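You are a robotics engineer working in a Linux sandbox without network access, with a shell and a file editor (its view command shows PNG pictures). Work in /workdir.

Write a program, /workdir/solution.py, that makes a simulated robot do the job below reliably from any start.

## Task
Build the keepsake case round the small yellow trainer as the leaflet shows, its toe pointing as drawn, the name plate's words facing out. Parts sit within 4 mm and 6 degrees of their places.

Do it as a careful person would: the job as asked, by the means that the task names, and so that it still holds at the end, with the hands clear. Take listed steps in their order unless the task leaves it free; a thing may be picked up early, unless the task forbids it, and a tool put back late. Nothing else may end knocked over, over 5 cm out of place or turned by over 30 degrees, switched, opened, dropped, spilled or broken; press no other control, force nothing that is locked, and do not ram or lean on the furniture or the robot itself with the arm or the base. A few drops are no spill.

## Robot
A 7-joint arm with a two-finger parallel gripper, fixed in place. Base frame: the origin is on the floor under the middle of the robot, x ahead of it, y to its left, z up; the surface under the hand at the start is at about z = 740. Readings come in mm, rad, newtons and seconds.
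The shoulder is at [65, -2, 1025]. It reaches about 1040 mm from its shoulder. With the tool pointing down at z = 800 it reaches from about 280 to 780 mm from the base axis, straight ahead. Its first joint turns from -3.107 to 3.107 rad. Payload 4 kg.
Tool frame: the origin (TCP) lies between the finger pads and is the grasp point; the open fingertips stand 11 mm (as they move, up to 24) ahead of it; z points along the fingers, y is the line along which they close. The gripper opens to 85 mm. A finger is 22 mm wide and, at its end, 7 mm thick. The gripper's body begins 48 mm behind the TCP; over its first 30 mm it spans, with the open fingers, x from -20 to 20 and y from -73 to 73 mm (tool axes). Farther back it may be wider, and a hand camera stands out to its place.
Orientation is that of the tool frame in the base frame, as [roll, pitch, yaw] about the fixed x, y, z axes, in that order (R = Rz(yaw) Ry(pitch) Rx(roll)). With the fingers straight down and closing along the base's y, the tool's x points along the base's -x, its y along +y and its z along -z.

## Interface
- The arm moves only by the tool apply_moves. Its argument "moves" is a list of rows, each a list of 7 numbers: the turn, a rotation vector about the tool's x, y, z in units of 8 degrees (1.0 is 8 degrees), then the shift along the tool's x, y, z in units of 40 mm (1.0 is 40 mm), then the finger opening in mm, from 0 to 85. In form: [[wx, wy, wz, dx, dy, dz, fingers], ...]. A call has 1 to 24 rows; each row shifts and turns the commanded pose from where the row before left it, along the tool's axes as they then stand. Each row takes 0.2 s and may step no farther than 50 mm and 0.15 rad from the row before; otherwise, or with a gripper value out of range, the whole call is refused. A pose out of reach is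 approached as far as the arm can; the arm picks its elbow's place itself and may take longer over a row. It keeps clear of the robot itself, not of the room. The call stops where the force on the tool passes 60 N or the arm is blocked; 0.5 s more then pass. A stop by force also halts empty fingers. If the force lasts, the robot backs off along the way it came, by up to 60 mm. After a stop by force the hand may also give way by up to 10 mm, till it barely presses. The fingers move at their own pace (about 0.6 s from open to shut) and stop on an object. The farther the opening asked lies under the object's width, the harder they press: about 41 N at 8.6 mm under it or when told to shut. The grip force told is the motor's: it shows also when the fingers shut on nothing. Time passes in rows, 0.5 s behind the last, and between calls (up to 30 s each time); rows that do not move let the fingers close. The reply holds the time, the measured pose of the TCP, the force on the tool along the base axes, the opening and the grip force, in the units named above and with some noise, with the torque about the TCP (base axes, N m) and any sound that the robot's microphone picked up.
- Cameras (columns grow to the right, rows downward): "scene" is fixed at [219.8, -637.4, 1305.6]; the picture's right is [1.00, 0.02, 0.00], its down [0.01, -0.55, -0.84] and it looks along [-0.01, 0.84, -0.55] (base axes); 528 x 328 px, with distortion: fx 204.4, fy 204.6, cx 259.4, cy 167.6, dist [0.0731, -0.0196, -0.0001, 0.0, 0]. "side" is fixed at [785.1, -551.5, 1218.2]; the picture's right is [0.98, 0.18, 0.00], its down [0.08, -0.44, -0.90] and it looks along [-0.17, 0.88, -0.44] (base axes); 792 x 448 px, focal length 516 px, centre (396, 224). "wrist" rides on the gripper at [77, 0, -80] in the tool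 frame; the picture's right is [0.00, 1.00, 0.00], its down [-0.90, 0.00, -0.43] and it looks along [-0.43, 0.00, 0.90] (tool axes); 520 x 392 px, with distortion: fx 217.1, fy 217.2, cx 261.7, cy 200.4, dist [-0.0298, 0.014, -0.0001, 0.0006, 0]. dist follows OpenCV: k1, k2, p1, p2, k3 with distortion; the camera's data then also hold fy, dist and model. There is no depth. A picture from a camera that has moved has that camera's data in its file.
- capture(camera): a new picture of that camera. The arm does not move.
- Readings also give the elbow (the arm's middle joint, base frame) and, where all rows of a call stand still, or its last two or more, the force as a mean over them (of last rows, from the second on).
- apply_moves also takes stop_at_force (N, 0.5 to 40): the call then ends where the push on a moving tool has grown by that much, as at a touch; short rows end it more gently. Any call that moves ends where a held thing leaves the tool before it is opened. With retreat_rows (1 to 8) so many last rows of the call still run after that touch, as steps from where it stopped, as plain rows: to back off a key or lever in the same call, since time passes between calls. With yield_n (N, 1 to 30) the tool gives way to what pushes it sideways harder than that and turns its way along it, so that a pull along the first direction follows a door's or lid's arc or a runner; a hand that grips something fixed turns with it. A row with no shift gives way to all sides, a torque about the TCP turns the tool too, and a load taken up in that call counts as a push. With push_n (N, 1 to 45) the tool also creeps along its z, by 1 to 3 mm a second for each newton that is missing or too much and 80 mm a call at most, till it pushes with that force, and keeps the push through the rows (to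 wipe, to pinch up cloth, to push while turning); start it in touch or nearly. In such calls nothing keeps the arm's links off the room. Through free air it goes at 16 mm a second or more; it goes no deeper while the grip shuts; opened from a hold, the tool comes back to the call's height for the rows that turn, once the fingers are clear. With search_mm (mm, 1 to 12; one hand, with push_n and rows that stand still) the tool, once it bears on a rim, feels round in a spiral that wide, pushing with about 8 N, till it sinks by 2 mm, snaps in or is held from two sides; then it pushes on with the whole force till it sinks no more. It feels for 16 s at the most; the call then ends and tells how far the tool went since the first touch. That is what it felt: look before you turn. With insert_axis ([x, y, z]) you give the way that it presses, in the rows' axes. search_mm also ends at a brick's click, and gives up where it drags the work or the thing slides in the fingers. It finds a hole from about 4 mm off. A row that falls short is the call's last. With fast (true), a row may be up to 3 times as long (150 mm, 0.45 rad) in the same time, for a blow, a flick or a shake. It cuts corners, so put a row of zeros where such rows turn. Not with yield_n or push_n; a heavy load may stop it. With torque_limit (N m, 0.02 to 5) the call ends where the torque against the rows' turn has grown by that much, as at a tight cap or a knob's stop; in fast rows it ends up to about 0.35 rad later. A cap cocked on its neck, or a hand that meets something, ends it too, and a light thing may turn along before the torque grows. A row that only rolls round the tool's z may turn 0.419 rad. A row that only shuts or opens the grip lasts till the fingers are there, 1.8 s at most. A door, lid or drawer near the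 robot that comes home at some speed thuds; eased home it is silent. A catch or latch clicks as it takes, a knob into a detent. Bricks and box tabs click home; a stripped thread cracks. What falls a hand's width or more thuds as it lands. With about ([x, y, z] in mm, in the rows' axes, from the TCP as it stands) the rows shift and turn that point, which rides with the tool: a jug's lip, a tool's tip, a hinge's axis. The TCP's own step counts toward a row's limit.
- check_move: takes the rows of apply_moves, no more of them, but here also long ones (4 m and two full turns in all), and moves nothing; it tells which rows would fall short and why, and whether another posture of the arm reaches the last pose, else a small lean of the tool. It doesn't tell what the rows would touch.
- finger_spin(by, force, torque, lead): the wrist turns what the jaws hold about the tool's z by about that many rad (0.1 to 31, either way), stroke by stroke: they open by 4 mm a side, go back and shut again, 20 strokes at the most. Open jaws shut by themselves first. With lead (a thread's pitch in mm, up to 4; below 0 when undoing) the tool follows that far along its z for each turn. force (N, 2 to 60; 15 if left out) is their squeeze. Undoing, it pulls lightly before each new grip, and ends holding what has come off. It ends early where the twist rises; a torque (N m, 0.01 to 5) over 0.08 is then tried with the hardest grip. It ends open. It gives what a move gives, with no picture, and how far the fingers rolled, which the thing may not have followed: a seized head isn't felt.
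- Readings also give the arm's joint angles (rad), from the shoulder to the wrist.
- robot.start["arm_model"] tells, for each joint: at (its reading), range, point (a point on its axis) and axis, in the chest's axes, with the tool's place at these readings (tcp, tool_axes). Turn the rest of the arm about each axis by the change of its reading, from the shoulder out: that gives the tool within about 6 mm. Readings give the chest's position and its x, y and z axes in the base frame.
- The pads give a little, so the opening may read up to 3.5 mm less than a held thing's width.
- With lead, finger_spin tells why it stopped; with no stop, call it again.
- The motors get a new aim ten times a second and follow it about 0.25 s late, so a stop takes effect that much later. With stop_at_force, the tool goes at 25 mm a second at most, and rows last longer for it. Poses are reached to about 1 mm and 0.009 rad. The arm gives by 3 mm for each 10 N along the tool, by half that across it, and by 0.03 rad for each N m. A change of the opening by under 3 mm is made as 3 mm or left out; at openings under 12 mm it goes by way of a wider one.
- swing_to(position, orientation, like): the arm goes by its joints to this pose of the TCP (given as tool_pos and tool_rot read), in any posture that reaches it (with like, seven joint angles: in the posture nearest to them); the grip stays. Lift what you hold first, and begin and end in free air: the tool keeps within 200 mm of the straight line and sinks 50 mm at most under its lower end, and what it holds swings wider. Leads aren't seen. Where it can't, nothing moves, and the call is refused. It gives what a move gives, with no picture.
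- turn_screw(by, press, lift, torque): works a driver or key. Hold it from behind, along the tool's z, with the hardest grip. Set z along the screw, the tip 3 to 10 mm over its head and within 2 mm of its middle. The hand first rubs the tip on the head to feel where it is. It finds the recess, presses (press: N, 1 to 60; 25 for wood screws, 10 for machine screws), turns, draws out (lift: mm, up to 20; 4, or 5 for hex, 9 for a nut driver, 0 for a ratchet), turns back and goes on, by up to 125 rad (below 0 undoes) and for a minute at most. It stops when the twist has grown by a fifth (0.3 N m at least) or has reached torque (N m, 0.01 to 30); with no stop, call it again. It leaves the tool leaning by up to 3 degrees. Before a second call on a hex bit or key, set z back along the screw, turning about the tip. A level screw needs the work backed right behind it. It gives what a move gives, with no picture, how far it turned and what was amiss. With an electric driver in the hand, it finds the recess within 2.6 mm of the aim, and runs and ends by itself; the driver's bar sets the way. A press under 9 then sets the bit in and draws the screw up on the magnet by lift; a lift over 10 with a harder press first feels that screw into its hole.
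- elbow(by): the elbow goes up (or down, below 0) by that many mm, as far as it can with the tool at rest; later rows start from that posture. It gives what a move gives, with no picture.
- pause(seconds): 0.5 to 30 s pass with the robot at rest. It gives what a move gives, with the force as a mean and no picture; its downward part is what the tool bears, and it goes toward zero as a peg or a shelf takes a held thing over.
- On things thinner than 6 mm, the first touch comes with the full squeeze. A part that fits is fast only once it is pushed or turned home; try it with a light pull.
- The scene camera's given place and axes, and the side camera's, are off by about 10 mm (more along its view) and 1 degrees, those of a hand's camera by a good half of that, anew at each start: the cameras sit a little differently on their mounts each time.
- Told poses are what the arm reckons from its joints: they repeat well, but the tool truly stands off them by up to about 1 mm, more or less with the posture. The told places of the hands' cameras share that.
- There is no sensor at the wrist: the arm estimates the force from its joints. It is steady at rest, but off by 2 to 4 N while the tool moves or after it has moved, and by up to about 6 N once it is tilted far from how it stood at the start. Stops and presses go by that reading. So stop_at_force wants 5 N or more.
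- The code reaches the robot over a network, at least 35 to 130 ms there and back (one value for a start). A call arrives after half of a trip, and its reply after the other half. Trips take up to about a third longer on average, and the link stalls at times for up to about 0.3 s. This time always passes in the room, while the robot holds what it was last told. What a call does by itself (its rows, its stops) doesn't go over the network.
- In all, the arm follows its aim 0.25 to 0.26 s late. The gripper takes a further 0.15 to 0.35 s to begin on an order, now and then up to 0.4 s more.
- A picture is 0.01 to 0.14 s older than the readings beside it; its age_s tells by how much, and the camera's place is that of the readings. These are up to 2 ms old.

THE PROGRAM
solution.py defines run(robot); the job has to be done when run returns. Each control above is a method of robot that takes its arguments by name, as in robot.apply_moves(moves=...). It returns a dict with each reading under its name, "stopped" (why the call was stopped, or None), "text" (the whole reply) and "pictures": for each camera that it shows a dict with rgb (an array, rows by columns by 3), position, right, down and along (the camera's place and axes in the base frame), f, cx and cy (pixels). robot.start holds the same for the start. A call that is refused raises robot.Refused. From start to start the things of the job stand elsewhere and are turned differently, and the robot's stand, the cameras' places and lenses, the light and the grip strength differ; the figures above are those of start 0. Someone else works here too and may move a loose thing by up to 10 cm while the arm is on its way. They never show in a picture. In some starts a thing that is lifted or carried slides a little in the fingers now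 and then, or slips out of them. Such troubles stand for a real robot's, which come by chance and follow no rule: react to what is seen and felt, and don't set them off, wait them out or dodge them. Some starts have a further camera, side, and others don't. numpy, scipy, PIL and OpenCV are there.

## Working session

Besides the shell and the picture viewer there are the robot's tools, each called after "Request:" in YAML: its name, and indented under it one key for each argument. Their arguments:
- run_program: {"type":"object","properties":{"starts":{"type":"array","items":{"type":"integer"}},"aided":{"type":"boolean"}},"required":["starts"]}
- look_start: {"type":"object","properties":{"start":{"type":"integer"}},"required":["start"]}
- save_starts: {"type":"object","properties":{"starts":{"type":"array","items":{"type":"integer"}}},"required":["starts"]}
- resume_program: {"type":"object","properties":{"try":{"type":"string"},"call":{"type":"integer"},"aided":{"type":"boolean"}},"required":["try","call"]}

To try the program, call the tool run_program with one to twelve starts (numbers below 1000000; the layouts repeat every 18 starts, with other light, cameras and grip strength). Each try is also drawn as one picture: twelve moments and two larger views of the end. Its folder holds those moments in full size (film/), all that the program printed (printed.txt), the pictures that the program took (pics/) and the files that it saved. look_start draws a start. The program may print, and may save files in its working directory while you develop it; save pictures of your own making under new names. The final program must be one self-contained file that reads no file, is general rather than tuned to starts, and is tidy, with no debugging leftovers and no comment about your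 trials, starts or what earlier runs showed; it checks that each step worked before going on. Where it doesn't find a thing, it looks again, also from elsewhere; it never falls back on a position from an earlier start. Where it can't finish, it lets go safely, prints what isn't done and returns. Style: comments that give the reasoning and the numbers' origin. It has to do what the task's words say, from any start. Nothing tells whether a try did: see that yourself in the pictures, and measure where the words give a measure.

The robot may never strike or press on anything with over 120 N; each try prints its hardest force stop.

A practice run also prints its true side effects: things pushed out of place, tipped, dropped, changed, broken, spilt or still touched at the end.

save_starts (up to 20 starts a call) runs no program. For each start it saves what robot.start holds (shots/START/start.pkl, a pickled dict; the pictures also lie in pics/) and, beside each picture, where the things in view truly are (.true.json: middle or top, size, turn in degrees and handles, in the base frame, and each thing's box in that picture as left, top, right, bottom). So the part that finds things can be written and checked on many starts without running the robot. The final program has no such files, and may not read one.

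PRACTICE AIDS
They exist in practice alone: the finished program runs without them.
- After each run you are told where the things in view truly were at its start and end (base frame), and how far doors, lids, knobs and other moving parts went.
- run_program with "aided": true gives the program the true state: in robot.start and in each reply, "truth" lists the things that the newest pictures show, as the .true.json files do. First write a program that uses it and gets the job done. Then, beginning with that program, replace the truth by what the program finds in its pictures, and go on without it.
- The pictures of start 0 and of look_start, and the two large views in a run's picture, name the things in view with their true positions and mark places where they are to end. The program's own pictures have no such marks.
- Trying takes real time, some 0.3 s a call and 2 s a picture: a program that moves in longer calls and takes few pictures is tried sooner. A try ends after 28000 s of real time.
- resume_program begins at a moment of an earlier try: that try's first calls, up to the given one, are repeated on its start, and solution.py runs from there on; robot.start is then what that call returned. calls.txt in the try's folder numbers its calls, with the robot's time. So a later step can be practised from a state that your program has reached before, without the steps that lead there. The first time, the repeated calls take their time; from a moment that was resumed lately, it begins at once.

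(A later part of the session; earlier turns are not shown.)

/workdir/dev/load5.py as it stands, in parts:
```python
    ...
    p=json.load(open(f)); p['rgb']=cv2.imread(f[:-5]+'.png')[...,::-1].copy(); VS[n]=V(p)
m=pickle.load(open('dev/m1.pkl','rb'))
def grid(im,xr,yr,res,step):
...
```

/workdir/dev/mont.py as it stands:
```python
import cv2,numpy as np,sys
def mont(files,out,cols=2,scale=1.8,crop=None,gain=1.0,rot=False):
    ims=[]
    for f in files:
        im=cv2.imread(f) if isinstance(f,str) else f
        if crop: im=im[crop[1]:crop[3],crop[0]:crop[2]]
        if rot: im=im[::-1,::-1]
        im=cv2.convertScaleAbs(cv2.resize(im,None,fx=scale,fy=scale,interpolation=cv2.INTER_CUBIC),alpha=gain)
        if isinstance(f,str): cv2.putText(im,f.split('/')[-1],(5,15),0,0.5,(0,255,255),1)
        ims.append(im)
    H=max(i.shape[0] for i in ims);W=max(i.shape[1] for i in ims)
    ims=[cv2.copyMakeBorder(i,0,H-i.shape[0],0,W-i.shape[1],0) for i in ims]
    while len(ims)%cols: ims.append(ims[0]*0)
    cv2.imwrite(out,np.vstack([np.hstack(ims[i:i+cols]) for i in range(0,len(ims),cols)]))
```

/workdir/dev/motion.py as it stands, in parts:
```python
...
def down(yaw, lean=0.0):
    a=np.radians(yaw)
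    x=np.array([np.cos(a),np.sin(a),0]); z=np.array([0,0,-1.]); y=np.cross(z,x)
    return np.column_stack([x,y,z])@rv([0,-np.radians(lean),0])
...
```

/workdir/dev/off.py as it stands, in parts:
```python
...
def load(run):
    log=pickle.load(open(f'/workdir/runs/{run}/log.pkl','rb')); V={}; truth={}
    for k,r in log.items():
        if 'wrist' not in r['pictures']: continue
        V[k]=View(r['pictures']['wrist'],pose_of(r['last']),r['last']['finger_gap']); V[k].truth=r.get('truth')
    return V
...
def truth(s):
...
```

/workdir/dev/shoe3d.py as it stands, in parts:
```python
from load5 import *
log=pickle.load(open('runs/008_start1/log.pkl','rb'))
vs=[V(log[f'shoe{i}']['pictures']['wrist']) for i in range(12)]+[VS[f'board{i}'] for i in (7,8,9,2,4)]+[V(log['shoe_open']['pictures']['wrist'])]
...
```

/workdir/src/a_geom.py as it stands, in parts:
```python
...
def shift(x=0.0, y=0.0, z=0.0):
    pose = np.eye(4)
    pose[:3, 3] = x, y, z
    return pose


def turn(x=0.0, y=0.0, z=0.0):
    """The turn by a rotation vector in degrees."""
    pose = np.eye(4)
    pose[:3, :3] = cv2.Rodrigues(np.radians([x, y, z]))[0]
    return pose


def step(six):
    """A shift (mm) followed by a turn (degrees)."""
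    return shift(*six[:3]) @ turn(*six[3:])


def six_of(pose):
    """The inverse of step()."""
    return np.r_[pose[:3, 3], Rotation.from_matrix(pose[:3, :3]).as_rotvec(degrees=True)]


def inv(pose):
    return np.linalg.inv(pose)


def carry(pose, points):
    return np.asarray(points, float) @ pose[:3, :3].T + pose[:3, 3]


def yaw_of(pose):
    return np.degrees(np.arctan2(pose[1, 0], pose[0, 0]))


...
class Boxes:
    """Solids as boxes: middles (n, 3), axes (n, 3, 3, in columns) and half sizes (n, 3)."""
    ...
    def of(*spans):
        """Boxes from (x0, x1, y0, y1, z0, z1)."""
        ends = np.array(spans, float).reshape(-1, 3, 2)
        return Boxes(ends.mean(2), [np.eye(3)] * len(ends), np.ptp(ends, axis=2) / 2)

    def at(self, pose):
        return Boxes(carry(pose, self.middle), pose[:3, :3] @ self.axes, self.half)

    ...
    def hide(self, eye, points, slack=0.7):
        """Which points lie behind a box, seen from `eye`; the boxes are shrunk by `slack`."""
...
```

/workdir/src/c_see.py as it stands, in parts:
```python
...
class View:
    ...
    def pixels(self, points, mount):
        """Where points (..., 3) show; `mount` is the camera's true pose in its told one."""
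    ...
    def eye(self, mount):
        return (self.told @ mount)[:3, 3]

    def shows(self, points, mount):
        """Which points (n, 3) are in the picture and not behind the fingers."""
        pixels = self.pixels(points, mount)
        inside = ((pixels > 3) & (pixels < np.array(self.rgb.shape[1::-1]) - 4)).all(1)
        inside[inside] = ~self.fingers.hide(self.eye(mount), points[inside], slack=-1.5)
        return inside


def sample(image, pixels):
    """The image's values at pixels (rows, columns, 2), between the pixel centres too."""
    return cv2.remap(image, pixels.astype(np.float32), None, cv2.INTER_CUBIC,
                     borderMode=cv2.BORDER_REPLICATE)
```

View /tmp/a.png

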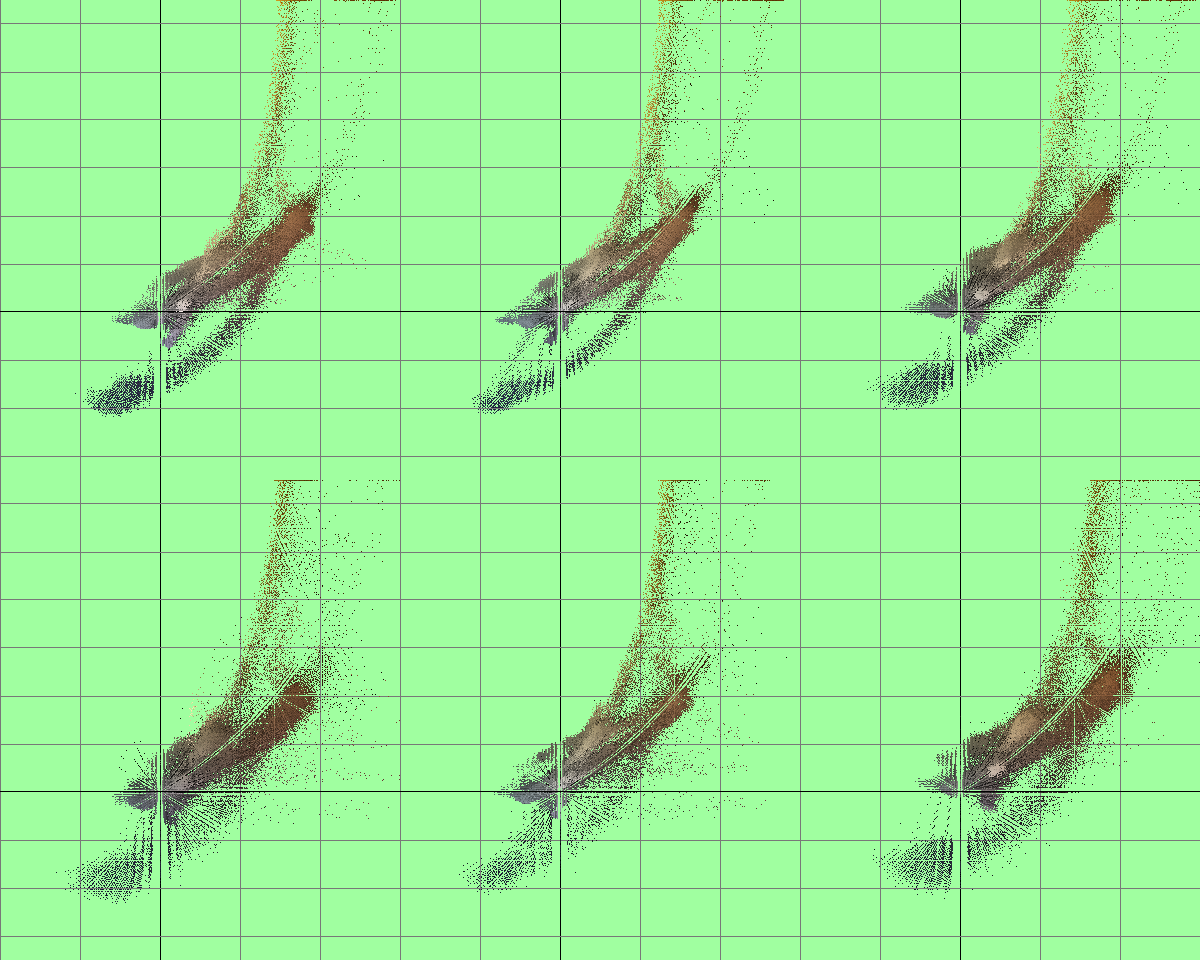

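```bash
cd /workdir && cat > src/d_search.py <<'E'

# --------------------------------------------------------------------------- finding by colour

# Each material's log(red/green) and log(green/blue), less those of the blue-grey table.
MATERIALS = dict(table=(0, 0), white=(0.09, 0.05), pine=(0.17, 0.24), oak=(0.37, 0.37),
                 felt=(-0.06, -0.26), yellow=(0.30, 0.75))


def chroma(view):
    logs = np.log(cv2.GaussianBlur(view.rgb, (0, 0), 0.8).astype(np.float32) + 8)
    return logs[..., :2] - logs[..., 1:]


def table_chroma(views):
    """The light's cast: the table is the least red of the greyish things, and fills much."""
    values = np.concatenate([chroma(view)[:230:2, ::2].reshape(-1, 2) for view in views])
    values = values[np.abs(values[:, 1]) < 0.15]
    return np.median(values[values[:, 0] < np.percentile(values[:, 0], 45)], axis=0)


def materials(view, cast):
    """Each pixel's nearest material, as an index; the first ratio varies half as much."""
    values = np.minimum(chroma(view) - cast, (1.0, 0.75))[:, :, None]
    return (((values - np.array(list(MATERIALS.values()))) * (2, 1)) ** 2).sum(3).argmin(2)


def ring(x0, x1, y0, y1, z, grow=0.0, count=8):
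    """Points along the sides of a level rectangle that is grown by `grow`."""
    x0, x1, y0, y1 = x0 - grow, x1 + grow, y0 - grow, y1 + grow
    along = (np.arange(count) + 0.5) / count
    return ([(x0 + (x1 - x0) * t, y, z) for t in along for y in (y0, y1)]
            + [(x, y0 + (y1 - y0) * t, z) for t in along for x in (x0, x1)])


def search(marks, views, mount, cast, middle, radius, yaws, cell):
    """The upright pose within `radius` of `middle` at which most marks show their colour.

    Marks are groups of (materials, points of the thing). Returns the pose and the share of
    points that agree, each group counting the same and a point that isn't shown as 0.3.
    """
    extent = max(np.linalg.norm(np.array(points)[:, :2], axis=1).max() for _, points in marks)
    inner, border = int(radius / cell), int(extent / cell) + 1
    ticks = cell * np.arange(-inner - border, inner + border + 1.0)
    labels = [materials(view, cast) for view in views]

    def level(z):
        """For each material, the share of the views that show it at this height."""
        points = np.stack(np.broadcast_arrays(ticks[:, None], ticks, z), -1).reshape(-1, 3) + middle
        votes = np.zeros((len(MATERIALS), len(points)), np.float32)
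        for view, label in zip(views, labels):
            shown = np.flatnonzero(view.shows(points, mount))
            column, row = np.round(view.pixels(points[shown], mount)).astype(int).T
            votes[label[row, column], shown] += 1
        return votes.reshape(-1, len(ticks), len(ticks))

    levels = {z: level(z) for z in {point[2] for _, points in marks for point in points}}
    layers = []
    for names, points in marks:
        wanted = [list(MATERIALS).index(name) for name in names.split()]
        for z in {point[2] for point in points}:
            total = levels[z].sum(0)
            share = np.where(total > 0, levels[z][wanted].sum(0) / np.maximum(total, 1), 0.3)
            layers.append(((share / len(points) / len(marks)).astype(np.float32),
                           [point for point in points if point[2] == z]))
    size, best = 2 * inner + 1, (None, -1.0)
    for yaw in yaws:
        score = np.zeros((size, size), np.float32)
        for layer, points in layers:
            for i, j in np.round(carry(turn(z=yaw), points)[:, :2] / cell).astype(int) + border:
                score += layer[i:i + size, j:j + size]
        score = cv2.GaussianBlur(score, (0, 0), 1.0)
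        i, j = np.unravel_index(score.argmax(), score.shape)
        if score[i, j] > best[1]:
            best = shift(*middle) @ shift(cell * (i - inner), cell * (j - inner)) @ turn(z=yaw), score[i, j]
    return best

E
cat > /tmp/marks.py <<'E'
OUT=(-129.7,129.7,-87.8,66.5); FELT=(-98,98,-40,40)
NOT_OAK='table white pine felt yellow'
M=dict(
base=[('felt',ring(*FELT,0,-6)),('oak',ring(*FELT,0,6)),('oak',ring(*OUT,0,-6)),(NOT_OAK,ring(*OUT,-20,8))],
lid=[('oak',ring(-128,128,-65,65,-20,-7)),('oak',ring(-128,128,-65,65,-20,-35)),(NOT_OAK,ring(-128,128,-65,65,-20,14))],
rack=[('pine',ring(-145,145,-100,100,0,-7)),('pine',ring(-145,145,-100,100,0,-50)),('table white oak',ring(-145,145,-100,100,0,7)),('oak felt',[(x,70,70) for x in range(-113,114,28)])],
board=[('pine oak',ring(-135,135,-150,150,0,-7)),('pine',ring(-135,135,-150,150,0,-25)),('table white oak',ring(-135,135,-150,150,0,7)),('oak',[(x,-75,z) for x in(-105,-45) for z in (50,90)])],
shoe=[('yellow',[(x,y,36) for x in (-40,-20,0,20) for y in (-23,23)]+[(34,y,36) for y in(-14,0,14)]),('white',[(68,y,26) for y in (-12,0,12)]+[(76,0,26)]),('white pine',[(x,0,52) for x in (-10,0,10)]),('pine table oak felt',ring(-84,84,-32,32,26,14,4))],
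leaflet=[('white',[(x,3,6) for x in range(-200,201,25)]),('table pine oak',[(x,-10,6) for x in range(-200,201,25)]),('white',[(x,0.466*z,z) for x in(-200,200) for z in(30,70)]),('table pine oak',[(x,0.466*z,z) for x in(-224,224) for z in(30,70)])])
Z=dict(base=760,lid=786,rack=749,board=749,shoe=749,leaflet=740)
E
cat > /tmp/t.py <<'E'
exec(open('/workdir/dev/off.py').read()); exec(open('/tmp/marks.py').read())
for s in (2,5,8,9,11,13):
    V=load(f'009_start{s}'); vs=[v for k,v in V.items() if k.startswith('survey')]; T=truth(s); cast=table_chroma(vs); print(s,cast)
    for n,m in M.items():
        t=time.time()
        P,sc=search(m,vs,np.eye(4),cast,(560,280,Z[n]),520,range(0,360,5),5)
        P2,sc2=search(m,vs,np.eye(4),cast,P[:3,3],16,yaw_of(P)+np.arange(-6,6.1,1),2)
        e=six_of(inv(T[n])@P2)[[0,1,5]] if n in T else P2[:2,3]
        print('  ',n,'%.2f %.2f'%(sc,sc2),e,'%.1fs'%(time.time()-t))
E
python /tmp/t.py
```

```text
2 [-0.04 -0.04]
   base 0.67 0.72 [ 5.24 -5.86  1.  ] 2.1s
   lid 0.91 0.94 [3.82 1.55 1.  ] 1.2s
   rack 0.70 0.72 [ -14.37 -545.56 -140.  ] 1.8s
   board 0.82 0.86 [ 4.05  2.8  -0.  ] 2.2s
   shoe 0.72 0.76 [  6.5   -7.67 180.  ] 1.4s
   leaflet 0.82 0.87 [700. 462.] 2.9s
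5 [-0.08 -0.04]
   base 0.74 0.86 [ 0.63 -4.23 -0.  ] 2.1s
   lid 0.93 0.97 [ -6.84  -7.3  180.  ] 1.4s
   rack 0.71 0.79 [ 1.77  0.99 -2.  ] 2.1s
   board 0.83 0.90 [-2.33  2.02 -1.  ] 2.8s
   shoe 0.74 0.77 [  5.5   -3.12 178.  ] 2.0s
   leaflet 0.91 0.99 [643. 550.] 3.2s
8 [-0.05  0.01]
   base 0.72 0.81 [0.59 2.39 1.  ] 2.2s
   lid 0.92 0.97 [ -8.23  -6.95 180.  ] 1.4s
   rack 0.79 0.84 [ 0.37  1.5  -2.  ] 2.3s
   board 0.85 0.90 [-5.73 -4.44 -0.  ] 2.8s
   shoe 0.74 0.76 [  0.45  14.86 179.  ] 1.9s
   leaflet 0.85 0.94 [865. 337.] 3.0s
9 [-0.05 -0.03]
   base 0.74 0.88 [-2.31 -0.57 -1.  ] 2.2s
   lid 0.95 0.99 [ -3.9   -1.34 179.  ] 1.4s
   rack 0.75 0.83 [ 2.81  2.88 -1.  ] 2.1s
   board 0.84 0.92 [-2.31 -0.14 -0.  ] 2.7s
   shoe 0.80 0.84 [ -1.5    5.17 175.  ] 2.0s
   leaflet 0.89 0.97 [ -3.02 -91.89  -1.  ] 3.2s
11 [-0.09 -0.02]
   base 0.77 0.91 [-2.01 -4.2  -1.  ] 2.0s
   lid 0.93 0.98 [ 7.84  6.29 -1.  ] 1.2s
   rack 0.74 0.82 [-0.79 -8.56  0.  ] 1.8s
   board 0.86 0.94 [ 2.2  -4.05 -0.  ] 2.6s
   shoe 0.81 0.88 [-4.34 -2.68  1.  ] 1.8s
   leaflet 0.90 0.98 [530. 440.] 3.0s
13 [-0.02  0.02]
   base 0.72 0.78 [-4.88  8.79  0.  ] 2.0s
   lid 0.95 0.97 [ -4.06   0.72 179.  ] 1.2s
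   rack 0.73 0.75 [  42.97 -612.63 -131.  ] 2.1s
   board 0.83 0.89 [ 1.19  7.31 -0.  ] 2.4s
   shoe 0.74 0.81 [   1.36   -1.46 -180.  ] 2.1s
   leaflet 0.85 0.95 [637. 581.] 3.1s
```

```bash
cd /workdir && cat > /tmp/t.py <<'E'
exec(open('/workdir/dev/off.py').read())
pal=np.array([(160,130,100),(255,255,255),(140,220,230),(30,70,150),(120,20,20),(0,220,255)],np.uint8); ims=[]
for s in (2,13,8):
    V=load(f'009_start{s}'); vs=[v for k,v in V.items() if k.startswith('survey')]; cast=table_chroma(vs)
    for v in vs[1:3]: ims+=[v.rgb[:300,:,::-1].copy(),pal[materials(v,cast)][:300]]
mont(ims,'/tmp/a.png',cols=4,scale=0.85)
E
python /tmp/t.py
```

```text
(no output)
```

View /tmp/a.png

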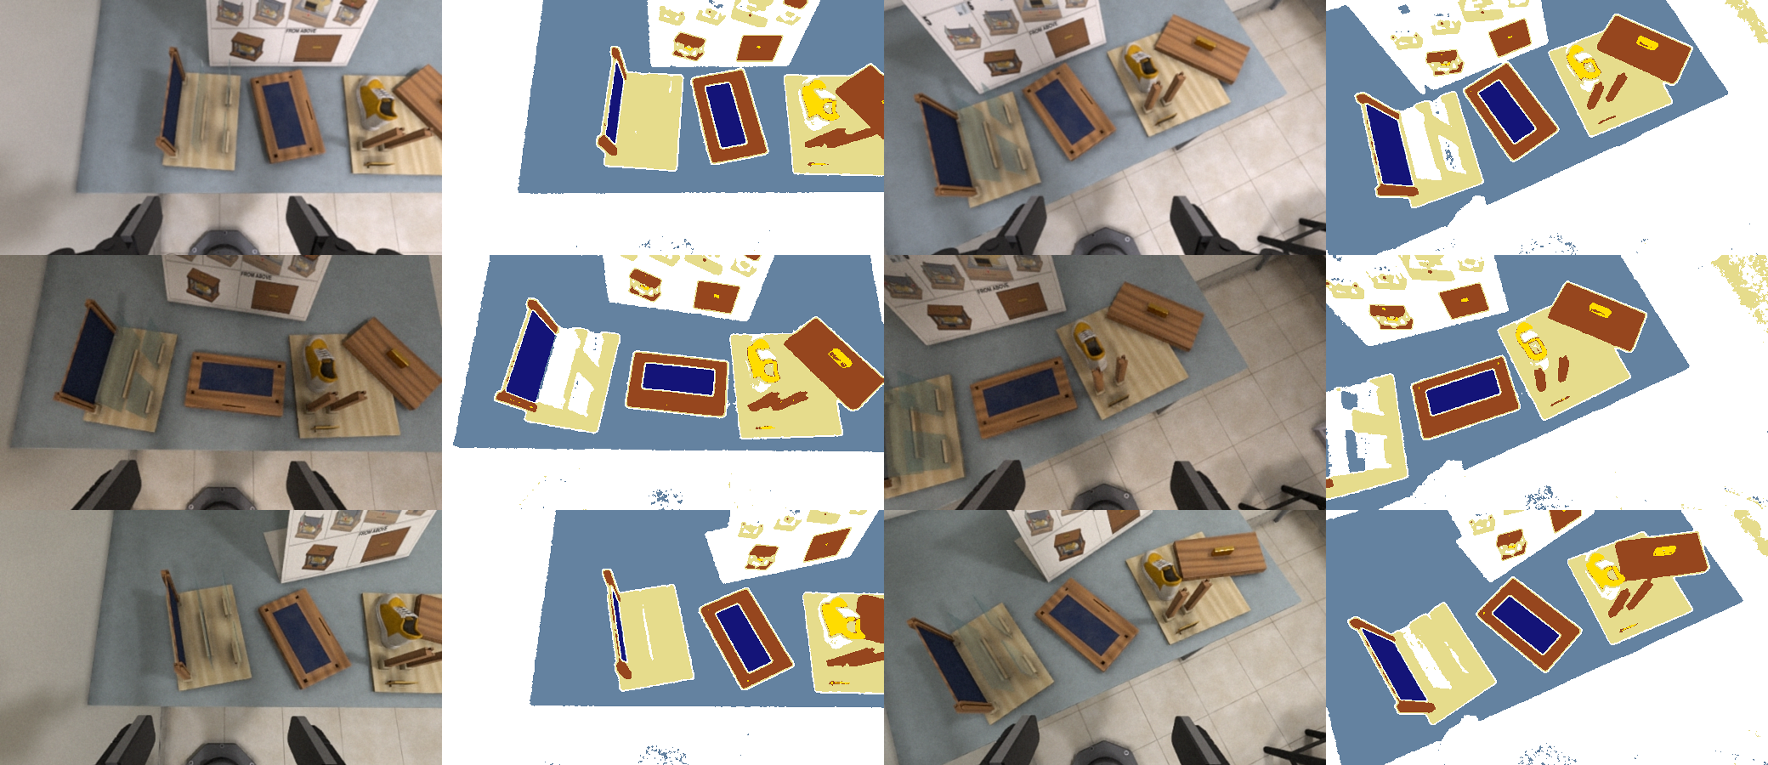

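```bash
cd /workdir && cat > /tmp/t.py <<'E'
exec(open('/workdir/dev/off.py').read())
V=load('008_start1'); m=pickle.load(open('dev/m1.pkl','rb')); M=step(np.r_[m[:3],np.degrees(m[3:])])
S=shift(646,81,749)@turn(z=53); ims=[]
for k,v in V.items():
    c=v.pixels(carry(S,[(0,0,35)]),M)[0]
    if k in('shoe_up',): c=np.array([260,200.])
    x0=int(np.clip(c[0]-130,0,260)); y0=int(np.clip(c[1]-115,0,162))
    im=v.rgb[y0:y0+230,x0:x0+260,::-1].copy(); cv2.putText(im,k,(3,12),0,0.4,(0,0,255)); ims.append(im)
mont(ims,'/tmp/a.png',cols=5,scale=1.45,gain=1.2)
E
python /tmp/t.py
```

```text
(no output)
```

View /tmp/a.png

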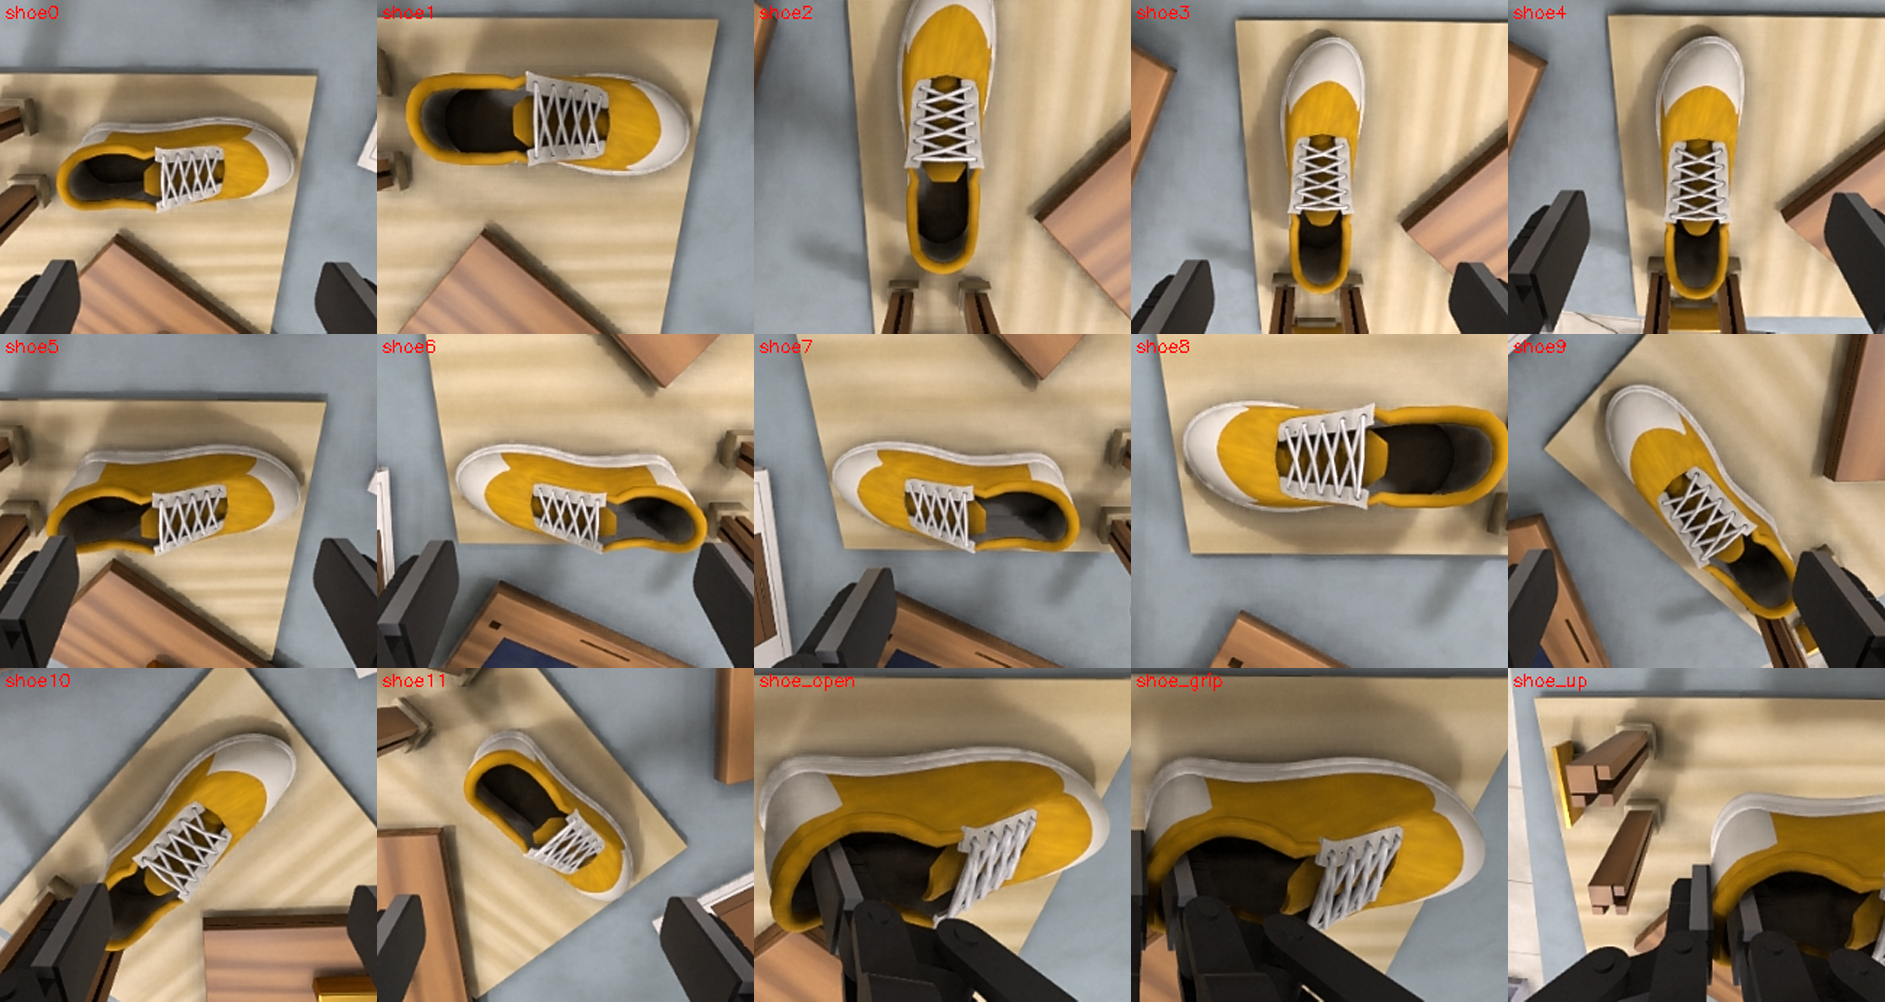

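```bash
cd /workdir && cat > src/e_fit.py <<'E'

# --------------------------------------------------------------------------- measuring by edges

class Trace:
    """A model's edges as points in one view, and how sharp the picture is across each."""

    PITCH = 0.25  # pixels between the samples across an edge

    def __init__(self, view, mount, edges, solids, reach):
        lengths = np.linalg.norm(edges[:, 1] - edges[:, 0], axis=1)
        counts = np.clip(lengths / 3, 2, 16).astype(int)
        which = np.repeat(np.arange(len(edges)), counts)
        share = np.concatenate([(np.arange(count) + 1) / (count + 1) for count in counts])
        ways = (edges[:, 1] - edges[:, 0])[which]
        points = edges[which, 0] + share[:, None] * ways
        pixels = view.pixels(points, mount)
        along = view.pixels(points + ways / lengths[which, None], mount) - pixels
        scale = np.linalg.norm(along, axis=1)
        shown = view.shows(points, mount) & ~solids.hide(view.eye(mount), points) & (scale > 0.15)
        self.view, self.points, self.pixels = view, points[shown], pixels[shown]
        self.which = which[shown]
        along = along[shown] / scale[shown, None]
        self.across = np.column_stack([along[:, 1], -along[:, 0]])
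        self.offsets = np.arange(-reach, reach + self.PITCH / 2, self.PITCH)
        self.strength = np.zeros((len(self.points), len(self.offsets)), np.float32)
        if shown.any():
            # The change of colour over 1.5 pixels, three lines side by side against the grain.
            spots = np.arange(-reach - 0.75, reach + 0.75 + self.PITCH / 2, self.PITCH)
            lines = self.pixels[:, None] + spots[:, None] * self.across[:, None]
            colour = sum(sample(view.image, lines + side * along[:, None]) for side in (-1, 0, 1)) / 3
            self.strength = np.linalg.norm(colour[:, 6:] - colour[:, :-6], axis=2)

    def slopes(self, frame, mount):
        """Pixels across each edge for a unit of step() of the thing in `frame`, and of the mount."""
        moved = [self.view.pixels(carry(frame @ step(unit) @ inv(frame), self.points), mount)
                 for unit in 0.01 * np.eye(6)]
        moved += [self.view.pixels(self.points, mount @ step(unit)) for unit in 0.01 * np.eye(6)]
        return ((np.array(moved) - self.pixels) * self.across).sum(2).T / 0.01

    def nearest(self, least):
        """For each point, the offset of the best edge, nearer ones preferred, and if there is one."""
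        g, rows = self.strength, np.arange(len(self.points))
        peak = (g[:, 1:-1] >= g[:, :-2]) & (g[:, 1:-1] > g[:, 2:]) & (g[:, 1:-1] > least)
        nearness = 1 / (1 + (2 * self.offsets[1:-1] / self.offsets[-1]) ** 2)
        k = (peak * np.sqrt(g[:, 1:-1]) * nearness).argmax(1) + 1
        a, b, c = g[rows, k - 1], g[rows, k], g[rows, k + 1]
        return self.offsets[k] + self.PITCH * (a - c) / np.minimum(2 * (a - 2 * b + c), -1e-6), peak.any(1)


class Fit:
    """Moves a model until its edges lie on those in the views.

    It is free to move by step() in `frame`, about as far as the six `spread` values say (0: not
    at all). With `hunt`, every place within that many spreads is tried before it is refined.
    """

    LEAST = 9.0   # the weakest change of colour that counts as an edge; the grain makes about 4
    NOISE = 0.6   # pixels; more than an edge point's scatter, as neighbours share their errors

    def __init__(self, edges, solids, pose, others, views, mount, frame, spread,
                 hunt=0.0, reaches=(3, 2, 1.5, 1.5), mount_spread=(0,) * 6):
        self.model, self.others, self.views = (edges, solids), others, views
        self.start, self.start_mount, self.frame = pose, mount, frame
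        self.spread = np.r_[spread, mount_spread].astype(float)
        self.change = np.zeros(12)
        if hunt:
            self.hunt(hunt)
        for reach in reaches:
            self.refine(reach)
        traces = self.traces(1.5)
        found = [trace.nearest(self.LEAST) for trace in traces]
        self.hits = np.concatenate([there & (np.abs(offset) < 0.8) for offset, there in found])
        self.which = np.concatenate([trace.which for trace in traces])
        self.support = self.hits.sum() / max(len(self.hits), 12)

    @property
    def pose(self):
        return self.frame @ step(self.change[:6]) @ inv(self.frame) @ self.start

    @property
    def mount(self):
        return self.start_mount @ step(self.change[6:])

    def traces(self, reach):
        edges, solids = self.model
        return [Trace(view, self.mount, carry(self.pose, edges), solids.at(self.pose) + self.others, reach)
                for view in self.views]

    def slopes(self, traces):
        frame = self.frame @ step(self.change[:6])
        return np.concatenate([trace.slopes(frame, self.mount) for trace in traces])

    def hunt(self, spreads):
        """Try a grid, about a pixel fine, over the three freedoms that move the edges most."""
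        slopes = self.slopes(self.traces(1))
        if len(slopes) < 6:
            return
        sweep = np.sqrt((slopes ** 2).mean(0)) * self.spread * spreads
        free = [k for k in np.argsort(-sweep)[:3] if sweep[k] > 0]
        grid = np.array(list(itertools.product(*[
            np.linspace(-1, 1, 2 * int(min(sweep[k], 15)) + 3) * self.spread[k] * spreads for k in free])))
        reach = int(min(np.abs(slopes[:, free]).dot(grid[-1]).max(), 60)) + 2
        strength = np.concatenate([trace.strength for trace in self.traces(reach)])
        strength = strength / (strength + 2 * self.LEAST)   # a faint edge counts nearly like a bold one
        score = -0.002 * len(slopes) * ((grid / self.spread[free]) ** 2).sum(1)
        for slope, profile in zip(slopes[:, free], strength):
            spots = np.round((grid @ slope + reach) / Trace.PITCH).astype(int)
            score += profile[np.clip(spots, 0, len(profile) - 1)]
        self.change[free] = grid[score.argmax()]

    def refine(self, reach):
        """Least squares on the edges found within `reach` pixels, stray ones weighted down."""
        traces = self.traces(reach)
        offsets, there = map(np.concatenate, zip(*[trace.nearest(self.LEAST) for trace in traces]))
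        free = self.spread > 0
        slopes, offsets = self.slopes(traces)[there][:, free], offsets[there]
        prior, change = self.spread[free] ** -2, np.zeros(free.sum())
        for _ in range(5):
            weight = self.NOISE ** -2 / (1 + ((offsets - slopes @ change) / (reach / 3)) ** 2)
            normal = slopes.T @ (slopes * weight[:, None]) + np.diag(prior)
            change = np.linalg.solve(normal, slopes.T @ (weight * offsets) - prior * self.change[free])
        self.change[free] += change
        self.doubt = np.zeros(12)
        self.doubt[free] = np.sqrt(np.diag(np.linalg.inv(normal)))

E
sed -i "s|        self.tone = np.sqrt.*|        self.image = self.rgb.astype(np.float32)|" src/c_see.py
cat > src/f_things.py <<'E'

# --------------------------------------------------------------------------- the kit

def path(*points):
    """The edges from point to point."""
    return np.array(list(zip(points, points[1:])), float)


def outline(x0, x1, y0, y1, z):
    return path((x0, y0, z), (x1, y0, z), (x1, y1, z), (x0, y1, z), (x0, y0, z))


def uprights(spots, z0, z1):
    return np.array([((x, y, z0), (x, y, z1)) for x, y in spots], float)


def box_edges(x0, x1, y0, y1, z0, z1):
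    return np.concatenate([outline(x0, x1, y0, y1, z1), outline(x0, x1, y0, y1, z0),
                           uprights(itertools.product((x0, x1), (y0, y1)), z0, z1)])


class Shape:
    """What a thing looks like and what room it takes, in its own frame."""

    def __init__(self, edges, spans, marks=None, glass=False):
        self.edges, self.marks, self.glass = np.concatenate(edges), marks, glass
        self.solids = spans if isinstance(spans, Boxes) else Boxes.of(*spans)


TABLE, TRAY, FLOOR = 740.0, 749.0, 760.0   # heights of the table, of both trays and of the base's top
FELT, RIM = (-98, 98, -40, 40), (-129.7, 129.7, -87.8, 66.5)
POST_HEIGHT, PEG = 102.0, 13.0

BASE = Shape(
    [outline(*FELT, 1.3), outline(-30.5, 30.5, -78.1, -74.4, 0), outline(*RIM, 0)]
    + [outline(x - 4.8, x + 4.8, y - 4.8, y + 4.8, 0) for x in (-113, 113) for y in (-50, 50)],
    [(*RIM, -20, 0)])

GROOVES = np.concatenate([path((-3.3, 9, 0), (-3.3, 3, 0), (3.3, 3, 0), (3.3, 9, 0)),
                          path((9, -3.3, 0), (3, -3.3, 0), (3, 3.3, 0), (9, 3.3, 0)),
                          uprights([(-1.9, 9), (1.9, 9), (9, -1.9), (9, 1.9)], -POST_HEIGHT, -10)])
POST = Shape(
    [GROOVES, path((-3.3, 9, 0), (-9, 9, 0), (-9, -9, 0), (9, -9, 0), (9, -3.3, 0)),
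     path((3.3, 9, 0), (9, 9, 0), (9, 3.3, 0)), box_edges(-9, 9, -9, 9, -POST_HEIGHT, 0)[4:]],
    [(-9, 9, -9, 9, -POST_HEIGHT, 0), (-4.5, 4.5, -4.5, 4.5, -POST_HEIGHT - PEG, -POST_HEIGHT)])

WALL_ENDS = shift(x=-113) @ turn(z=-90), shift(x=113) @ turn(z=180)
WALL = Shape(
    [box_edges(-104, 104, -2, 2, -POST_HEIGHT, -2)[:8:2]] + [carry(end, POST.edges) for end in WALL_ENDS],
    Boxes.of((-104, 104, -2, 2, -POST_HEIGHT, -2)) + POST.solids.at(WALL_ENDS[0]) + POST.solids.at(WALL_ENDS[1]))


def slab(length, height, glass):
    span = (-length / 2, length / 2, -1.5, 1.5, -height, 0)
    return Shape([box_edges(*span)], [span], glass=glass)


SHORT_PANE, LONG_PANE, PLATE = slab(90, 100, True), slab(216, 100, True), slab(60, 30, False)

LID = Shape([outline(-128, 128, -65, 65, -20), box_edges(-30, 30, -7, 7, -20, 0)],
            [(-128, 128, -65, 65, -36, -20), (-30, 30, -7, 7, -20, 0)])

TRAINER = Shape(
    [path((41, 19, 33.5), (50, 11, 34), (56, 2, 34.5), (57.5, -4, 34.5), (56, -11, 34.5), (50, -18, 34), (41, -24, 33.5)),
     path((-54, 22, 20), (-30, 21, 19), (-10, 22, 16), (10, 25, 14), (28, 27, 13), (45, 23, 12)),
     path((-54, -22, 20), (-30, -19, 19), (-5, -21, 15.5), (15, -26, 14), (32, -29, 13), (46, -27.5, 12))]
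    + [path((-22, 13 * s, 65), (-21, 20.5 * s, 64), (0, 19.5 * s, 53), (16, 18.5 * s, 44.5), (22, 16 * s, 41), (23, 8 * s, 41)) for s in (-1, 1)]
    + [path((-56.5, 22 * s, 22), (-56.5, 22 * s, 47)) for s in (-1, 1)],
    [(-80, -22, -19, 19, 0, 62), (-22, 10, -18, 18, 0, 44), (10, 70, -20, 15, 0, 30)])

RACK = Shape([outline(-145, 145, -100, 100, 0)],
             [(-145, 145, -100, 100, -9, 0)]
             + [(x - 13, x + 13, 57, 83, 0, 16) for x in (-113, 113)]
             + [(x - half, x + half, y + 2 * side, y + 8 * side, 0, 18)
                for x, y, half in ((0, 0, 70), (-70, -70, 30), (70, -70, 30)) for side in (-1, 1)])
BOARD = Shape([outline(-135, 135, -150, 150, 0)],
              [(-135, 135, -150, 150, -9, 0)]
              + [(x - 13, x + 13, -88, -62, 0, 16) for x in (-105, -45)]
              + [(-95, -55, -128 + 2 * side, -128 + 8 * side, 0, 9) for side in (-1, 1)])

E
cat >> dev/off.py <<'E'
def draw(fit,scale=3,pad=25,only=None):
    ims=[]
    for i,tr in enumerate(fit.traces(1.5)):
        if only is not None and i not in only or len(tr.points)<3: continue
        off,there=tr.nearest(fit.LEAST); lo=np.maximum(tr.pixels.min(0)-pad,0).astype(int); hi=(tr.pixels.max(0)+pad).astype(int)
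        im=cv2.convertScaleAbs(cv2.resize(tr.view.rgb[lo[1]:hi[1],lo[0]:hi[0],::-1],None,fx=scale,fy=scale,interpolation=cv2.INTER_CUBIC),alpha=1.25)
        for p,o,t in zip(tr.pixels,off,there):
            q=((p-lo+.5)*scale-.5).round().astype(int); cv2.circle(im,tuple(int(x) for x in q),1,(0,255,0) if t and abs(o)<.8 else (0,0,255),-1)
        ims.append(im)
    return ims
def calib(V,T):
    vs=[v for k,v in V.items() if k.startswith('cal')]; M=np.eye(4); P=T
    f=Fit(BASE.edges[:4],BASE.solids,P,Boxes(),vs,M,P,(10,10,0,0,0,3),reaches=(24,16,10,6,3),mount_spread=(6,6,6,.7,.7,.7))
    f=Fit(BASE.edges,BASE.solids,f.pose,Boxes(),vs,f.mount,f.pose,(10,10,0,0,0,3),mount_spread=(6,6,6,.7,.7,.7))
    return f,vs
E
cat > /tmp/t.py <<'E'
exec(open('/workdir/dev/off.py').read())
Ms={}
for s in (2,5,8,9,11,13):
    V=load(f'009_start{s}'); T=truth(s); t=time.time()
    f,vs=calib(V,T['base']@shift(5,-5)@turn(z=2)); Ms[s]=(f.mount,f.pose)
    print(s,'mount',six_of(f.mount),'base err',six_of(inv(T['base'])@f.pose),'sup %.2f'%f.support,f.doubt[6:],'%.1fs'%(time.time()-t))
    print('    per edge',np.array([f.hits[f.which==i].mean() for i in range(12)]))
    for v in vs:
        g=Fit(BASE.edges,BASE.solids,f.pose,Boxes(),[v],f.mount,f.pose,(2,2,1,0,0,1)); print('      ',g.change[[0,1,2,5]],'%.2f'%g.support,end='')
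    print()
pickle.dump(Ms,open('dev/Ms.pkl','wb'))
E
python /tmp/t.py
```

```text
2 mount [  0.32   5.84 -10.31  -0.19  -0.38   0.38] base err [ 0.47 -0.61  0.    0.    0.   -0.59] sup 0.98 [0.91 0.19 0.08 0.04 0.29 0.58] 0.3s
    per edge [1.   1.   1.   1.   1.   1.   1.   1.   1.   1.   0.99 0.99]
       [-0.16 -0.06 -0.7  -0.07] 0.99       [ 0.06  0.09 -0.14  0.  ] 0.99       [ 0.17  0.04 -0.12  0.  ] 0.98       [ 0.05 -0.    0.22  0.01] 1.00       [0.01 0.16 0.32 0.03] 0.98       [-0.26 -0.16 -0.25 -0.02] 0.98
5 mount [ 0.01  1.2  -0.46 -0.08  0.15  0.  ] base err [ 0.18 -2.38  0.    0.    0.    0.12] sup 0.97 [0.85 0.18 0.07 0.04 0.27 0.57] 0.3s
    per edge [1.   1.   1.   1.   1.   1.   1.   1.   0.96 0.98 1.   0.97]
       [-0.05 -0.18 -0.47  0.01] 0.97       [ 0.   -0.08  0.34  0.04] 0.95       [-0.02  0.1  -0.02 -0.  ] 0.99       [-0.13 -0.01 -0.09 -0.03] 0.98       [0.1  0.18 0.   0.01] 0.99       [ 0.01  0.03 -0.9  -0.02] 1.00
8 mount [ 0.88  1.96 -1.52  0.18  0.    0.14] base err [ 0.84  1.23  0.    0.    0.   -0.25] sup 0.98 [0.9  0.16 0.07 0.03 0.28 0.59] 0.3s
    per edge [1.   1.   1.   1.   1.   1.   1.   1.   0.95 0.96 0.99 1.  ]
       [ 0.09 -0.09 -0.62 -0.03] 0.99       [-0.06  0.01  0.25  0.03] 0.99       [0.04 0.08 0.09 0.  ] 0.96       [ 0.06 -0.03 -0.28 -0.01] 0.98       [-0.04  0.04  0.09  0.03] 0.97       [-0.   -0.09 -0.46 -0.05] 1.00
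9 mount [-2.33  3.16  2.62  0.13  0.05 -0.14] base err [-0.77 -1.28  0.    0.    0.   -0.45] sup 0.97 [0.86 0.18 0.07 0.03 0.29 0.6 ] 0.3s
    per edge [1.   1.   1.   1.   1.   1.   1.   1.   0.98 0.99 0.95 0.94]
       [-0.05 -0.06 -0.36 -0.07] 0.95       [ 0.26  0.12  0.21 -0.01] 0.97       [-0.05 -0.12 -0.07 -0.03] 0.94       [ 0.07 -0.01 -0.09  0.03] 0.99       [-0.17  0.06  0.06  0.02] 0.98       [-0.06  0.   -0.4   0.02] 0.99
11 mount [-2.34 -1.33 -1.32  0.23 -0.25 -0.18] base err [ 1.7  -0.43  0.    0.    0.    0.03] sup 0.97 [0.86 0.19 0.07 0.04 0.27 0.57] 0.3s
    per edge [1.   1.   1.   1.   1.   1.   1.   1.   0.99 0.93 1.   0.92]
       [ 0.04  0.02 -0.13 -0.  ] 0.98       [-0.01 -0.03  0.28 -0.01] 0.97       [-0.04  0.05 -0.24 -0.01] 0.97       [-0.04 -0.05 -0.09  0.01] 0.98       [0.   0.01 0.09 0.  ] 0.97       [ 0.08 -0.05 -0.41  0.02] 0.97
13 mount [ 5.18  3.1   9.59 -0.13  0.01 -0.4 ] base err [0.71 1.31 0.   0.   0.   0.1 ] sup 0.96 [0.8  0.18 0.07 0.04 0.28 0.58] 0.3s
    per edge [1.   1.   1.   1.   1.   1.   1.   1.   0.99 0.96 0.94 0.91]
       [-0.34  0.15 -0.38  0.  ] 0.96       [0.22 0.04 0.14 0.  ] 0.97       [-0.02 -0.02  0.21 -0.01] 0.96       [ 0.28 -0.03 -0.16 -0.04] 0.98       [-0.15 -0.08 -0.01  0.01] 0.98       [-0.34 -0.   -0.5  -0.01] 0.99
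```

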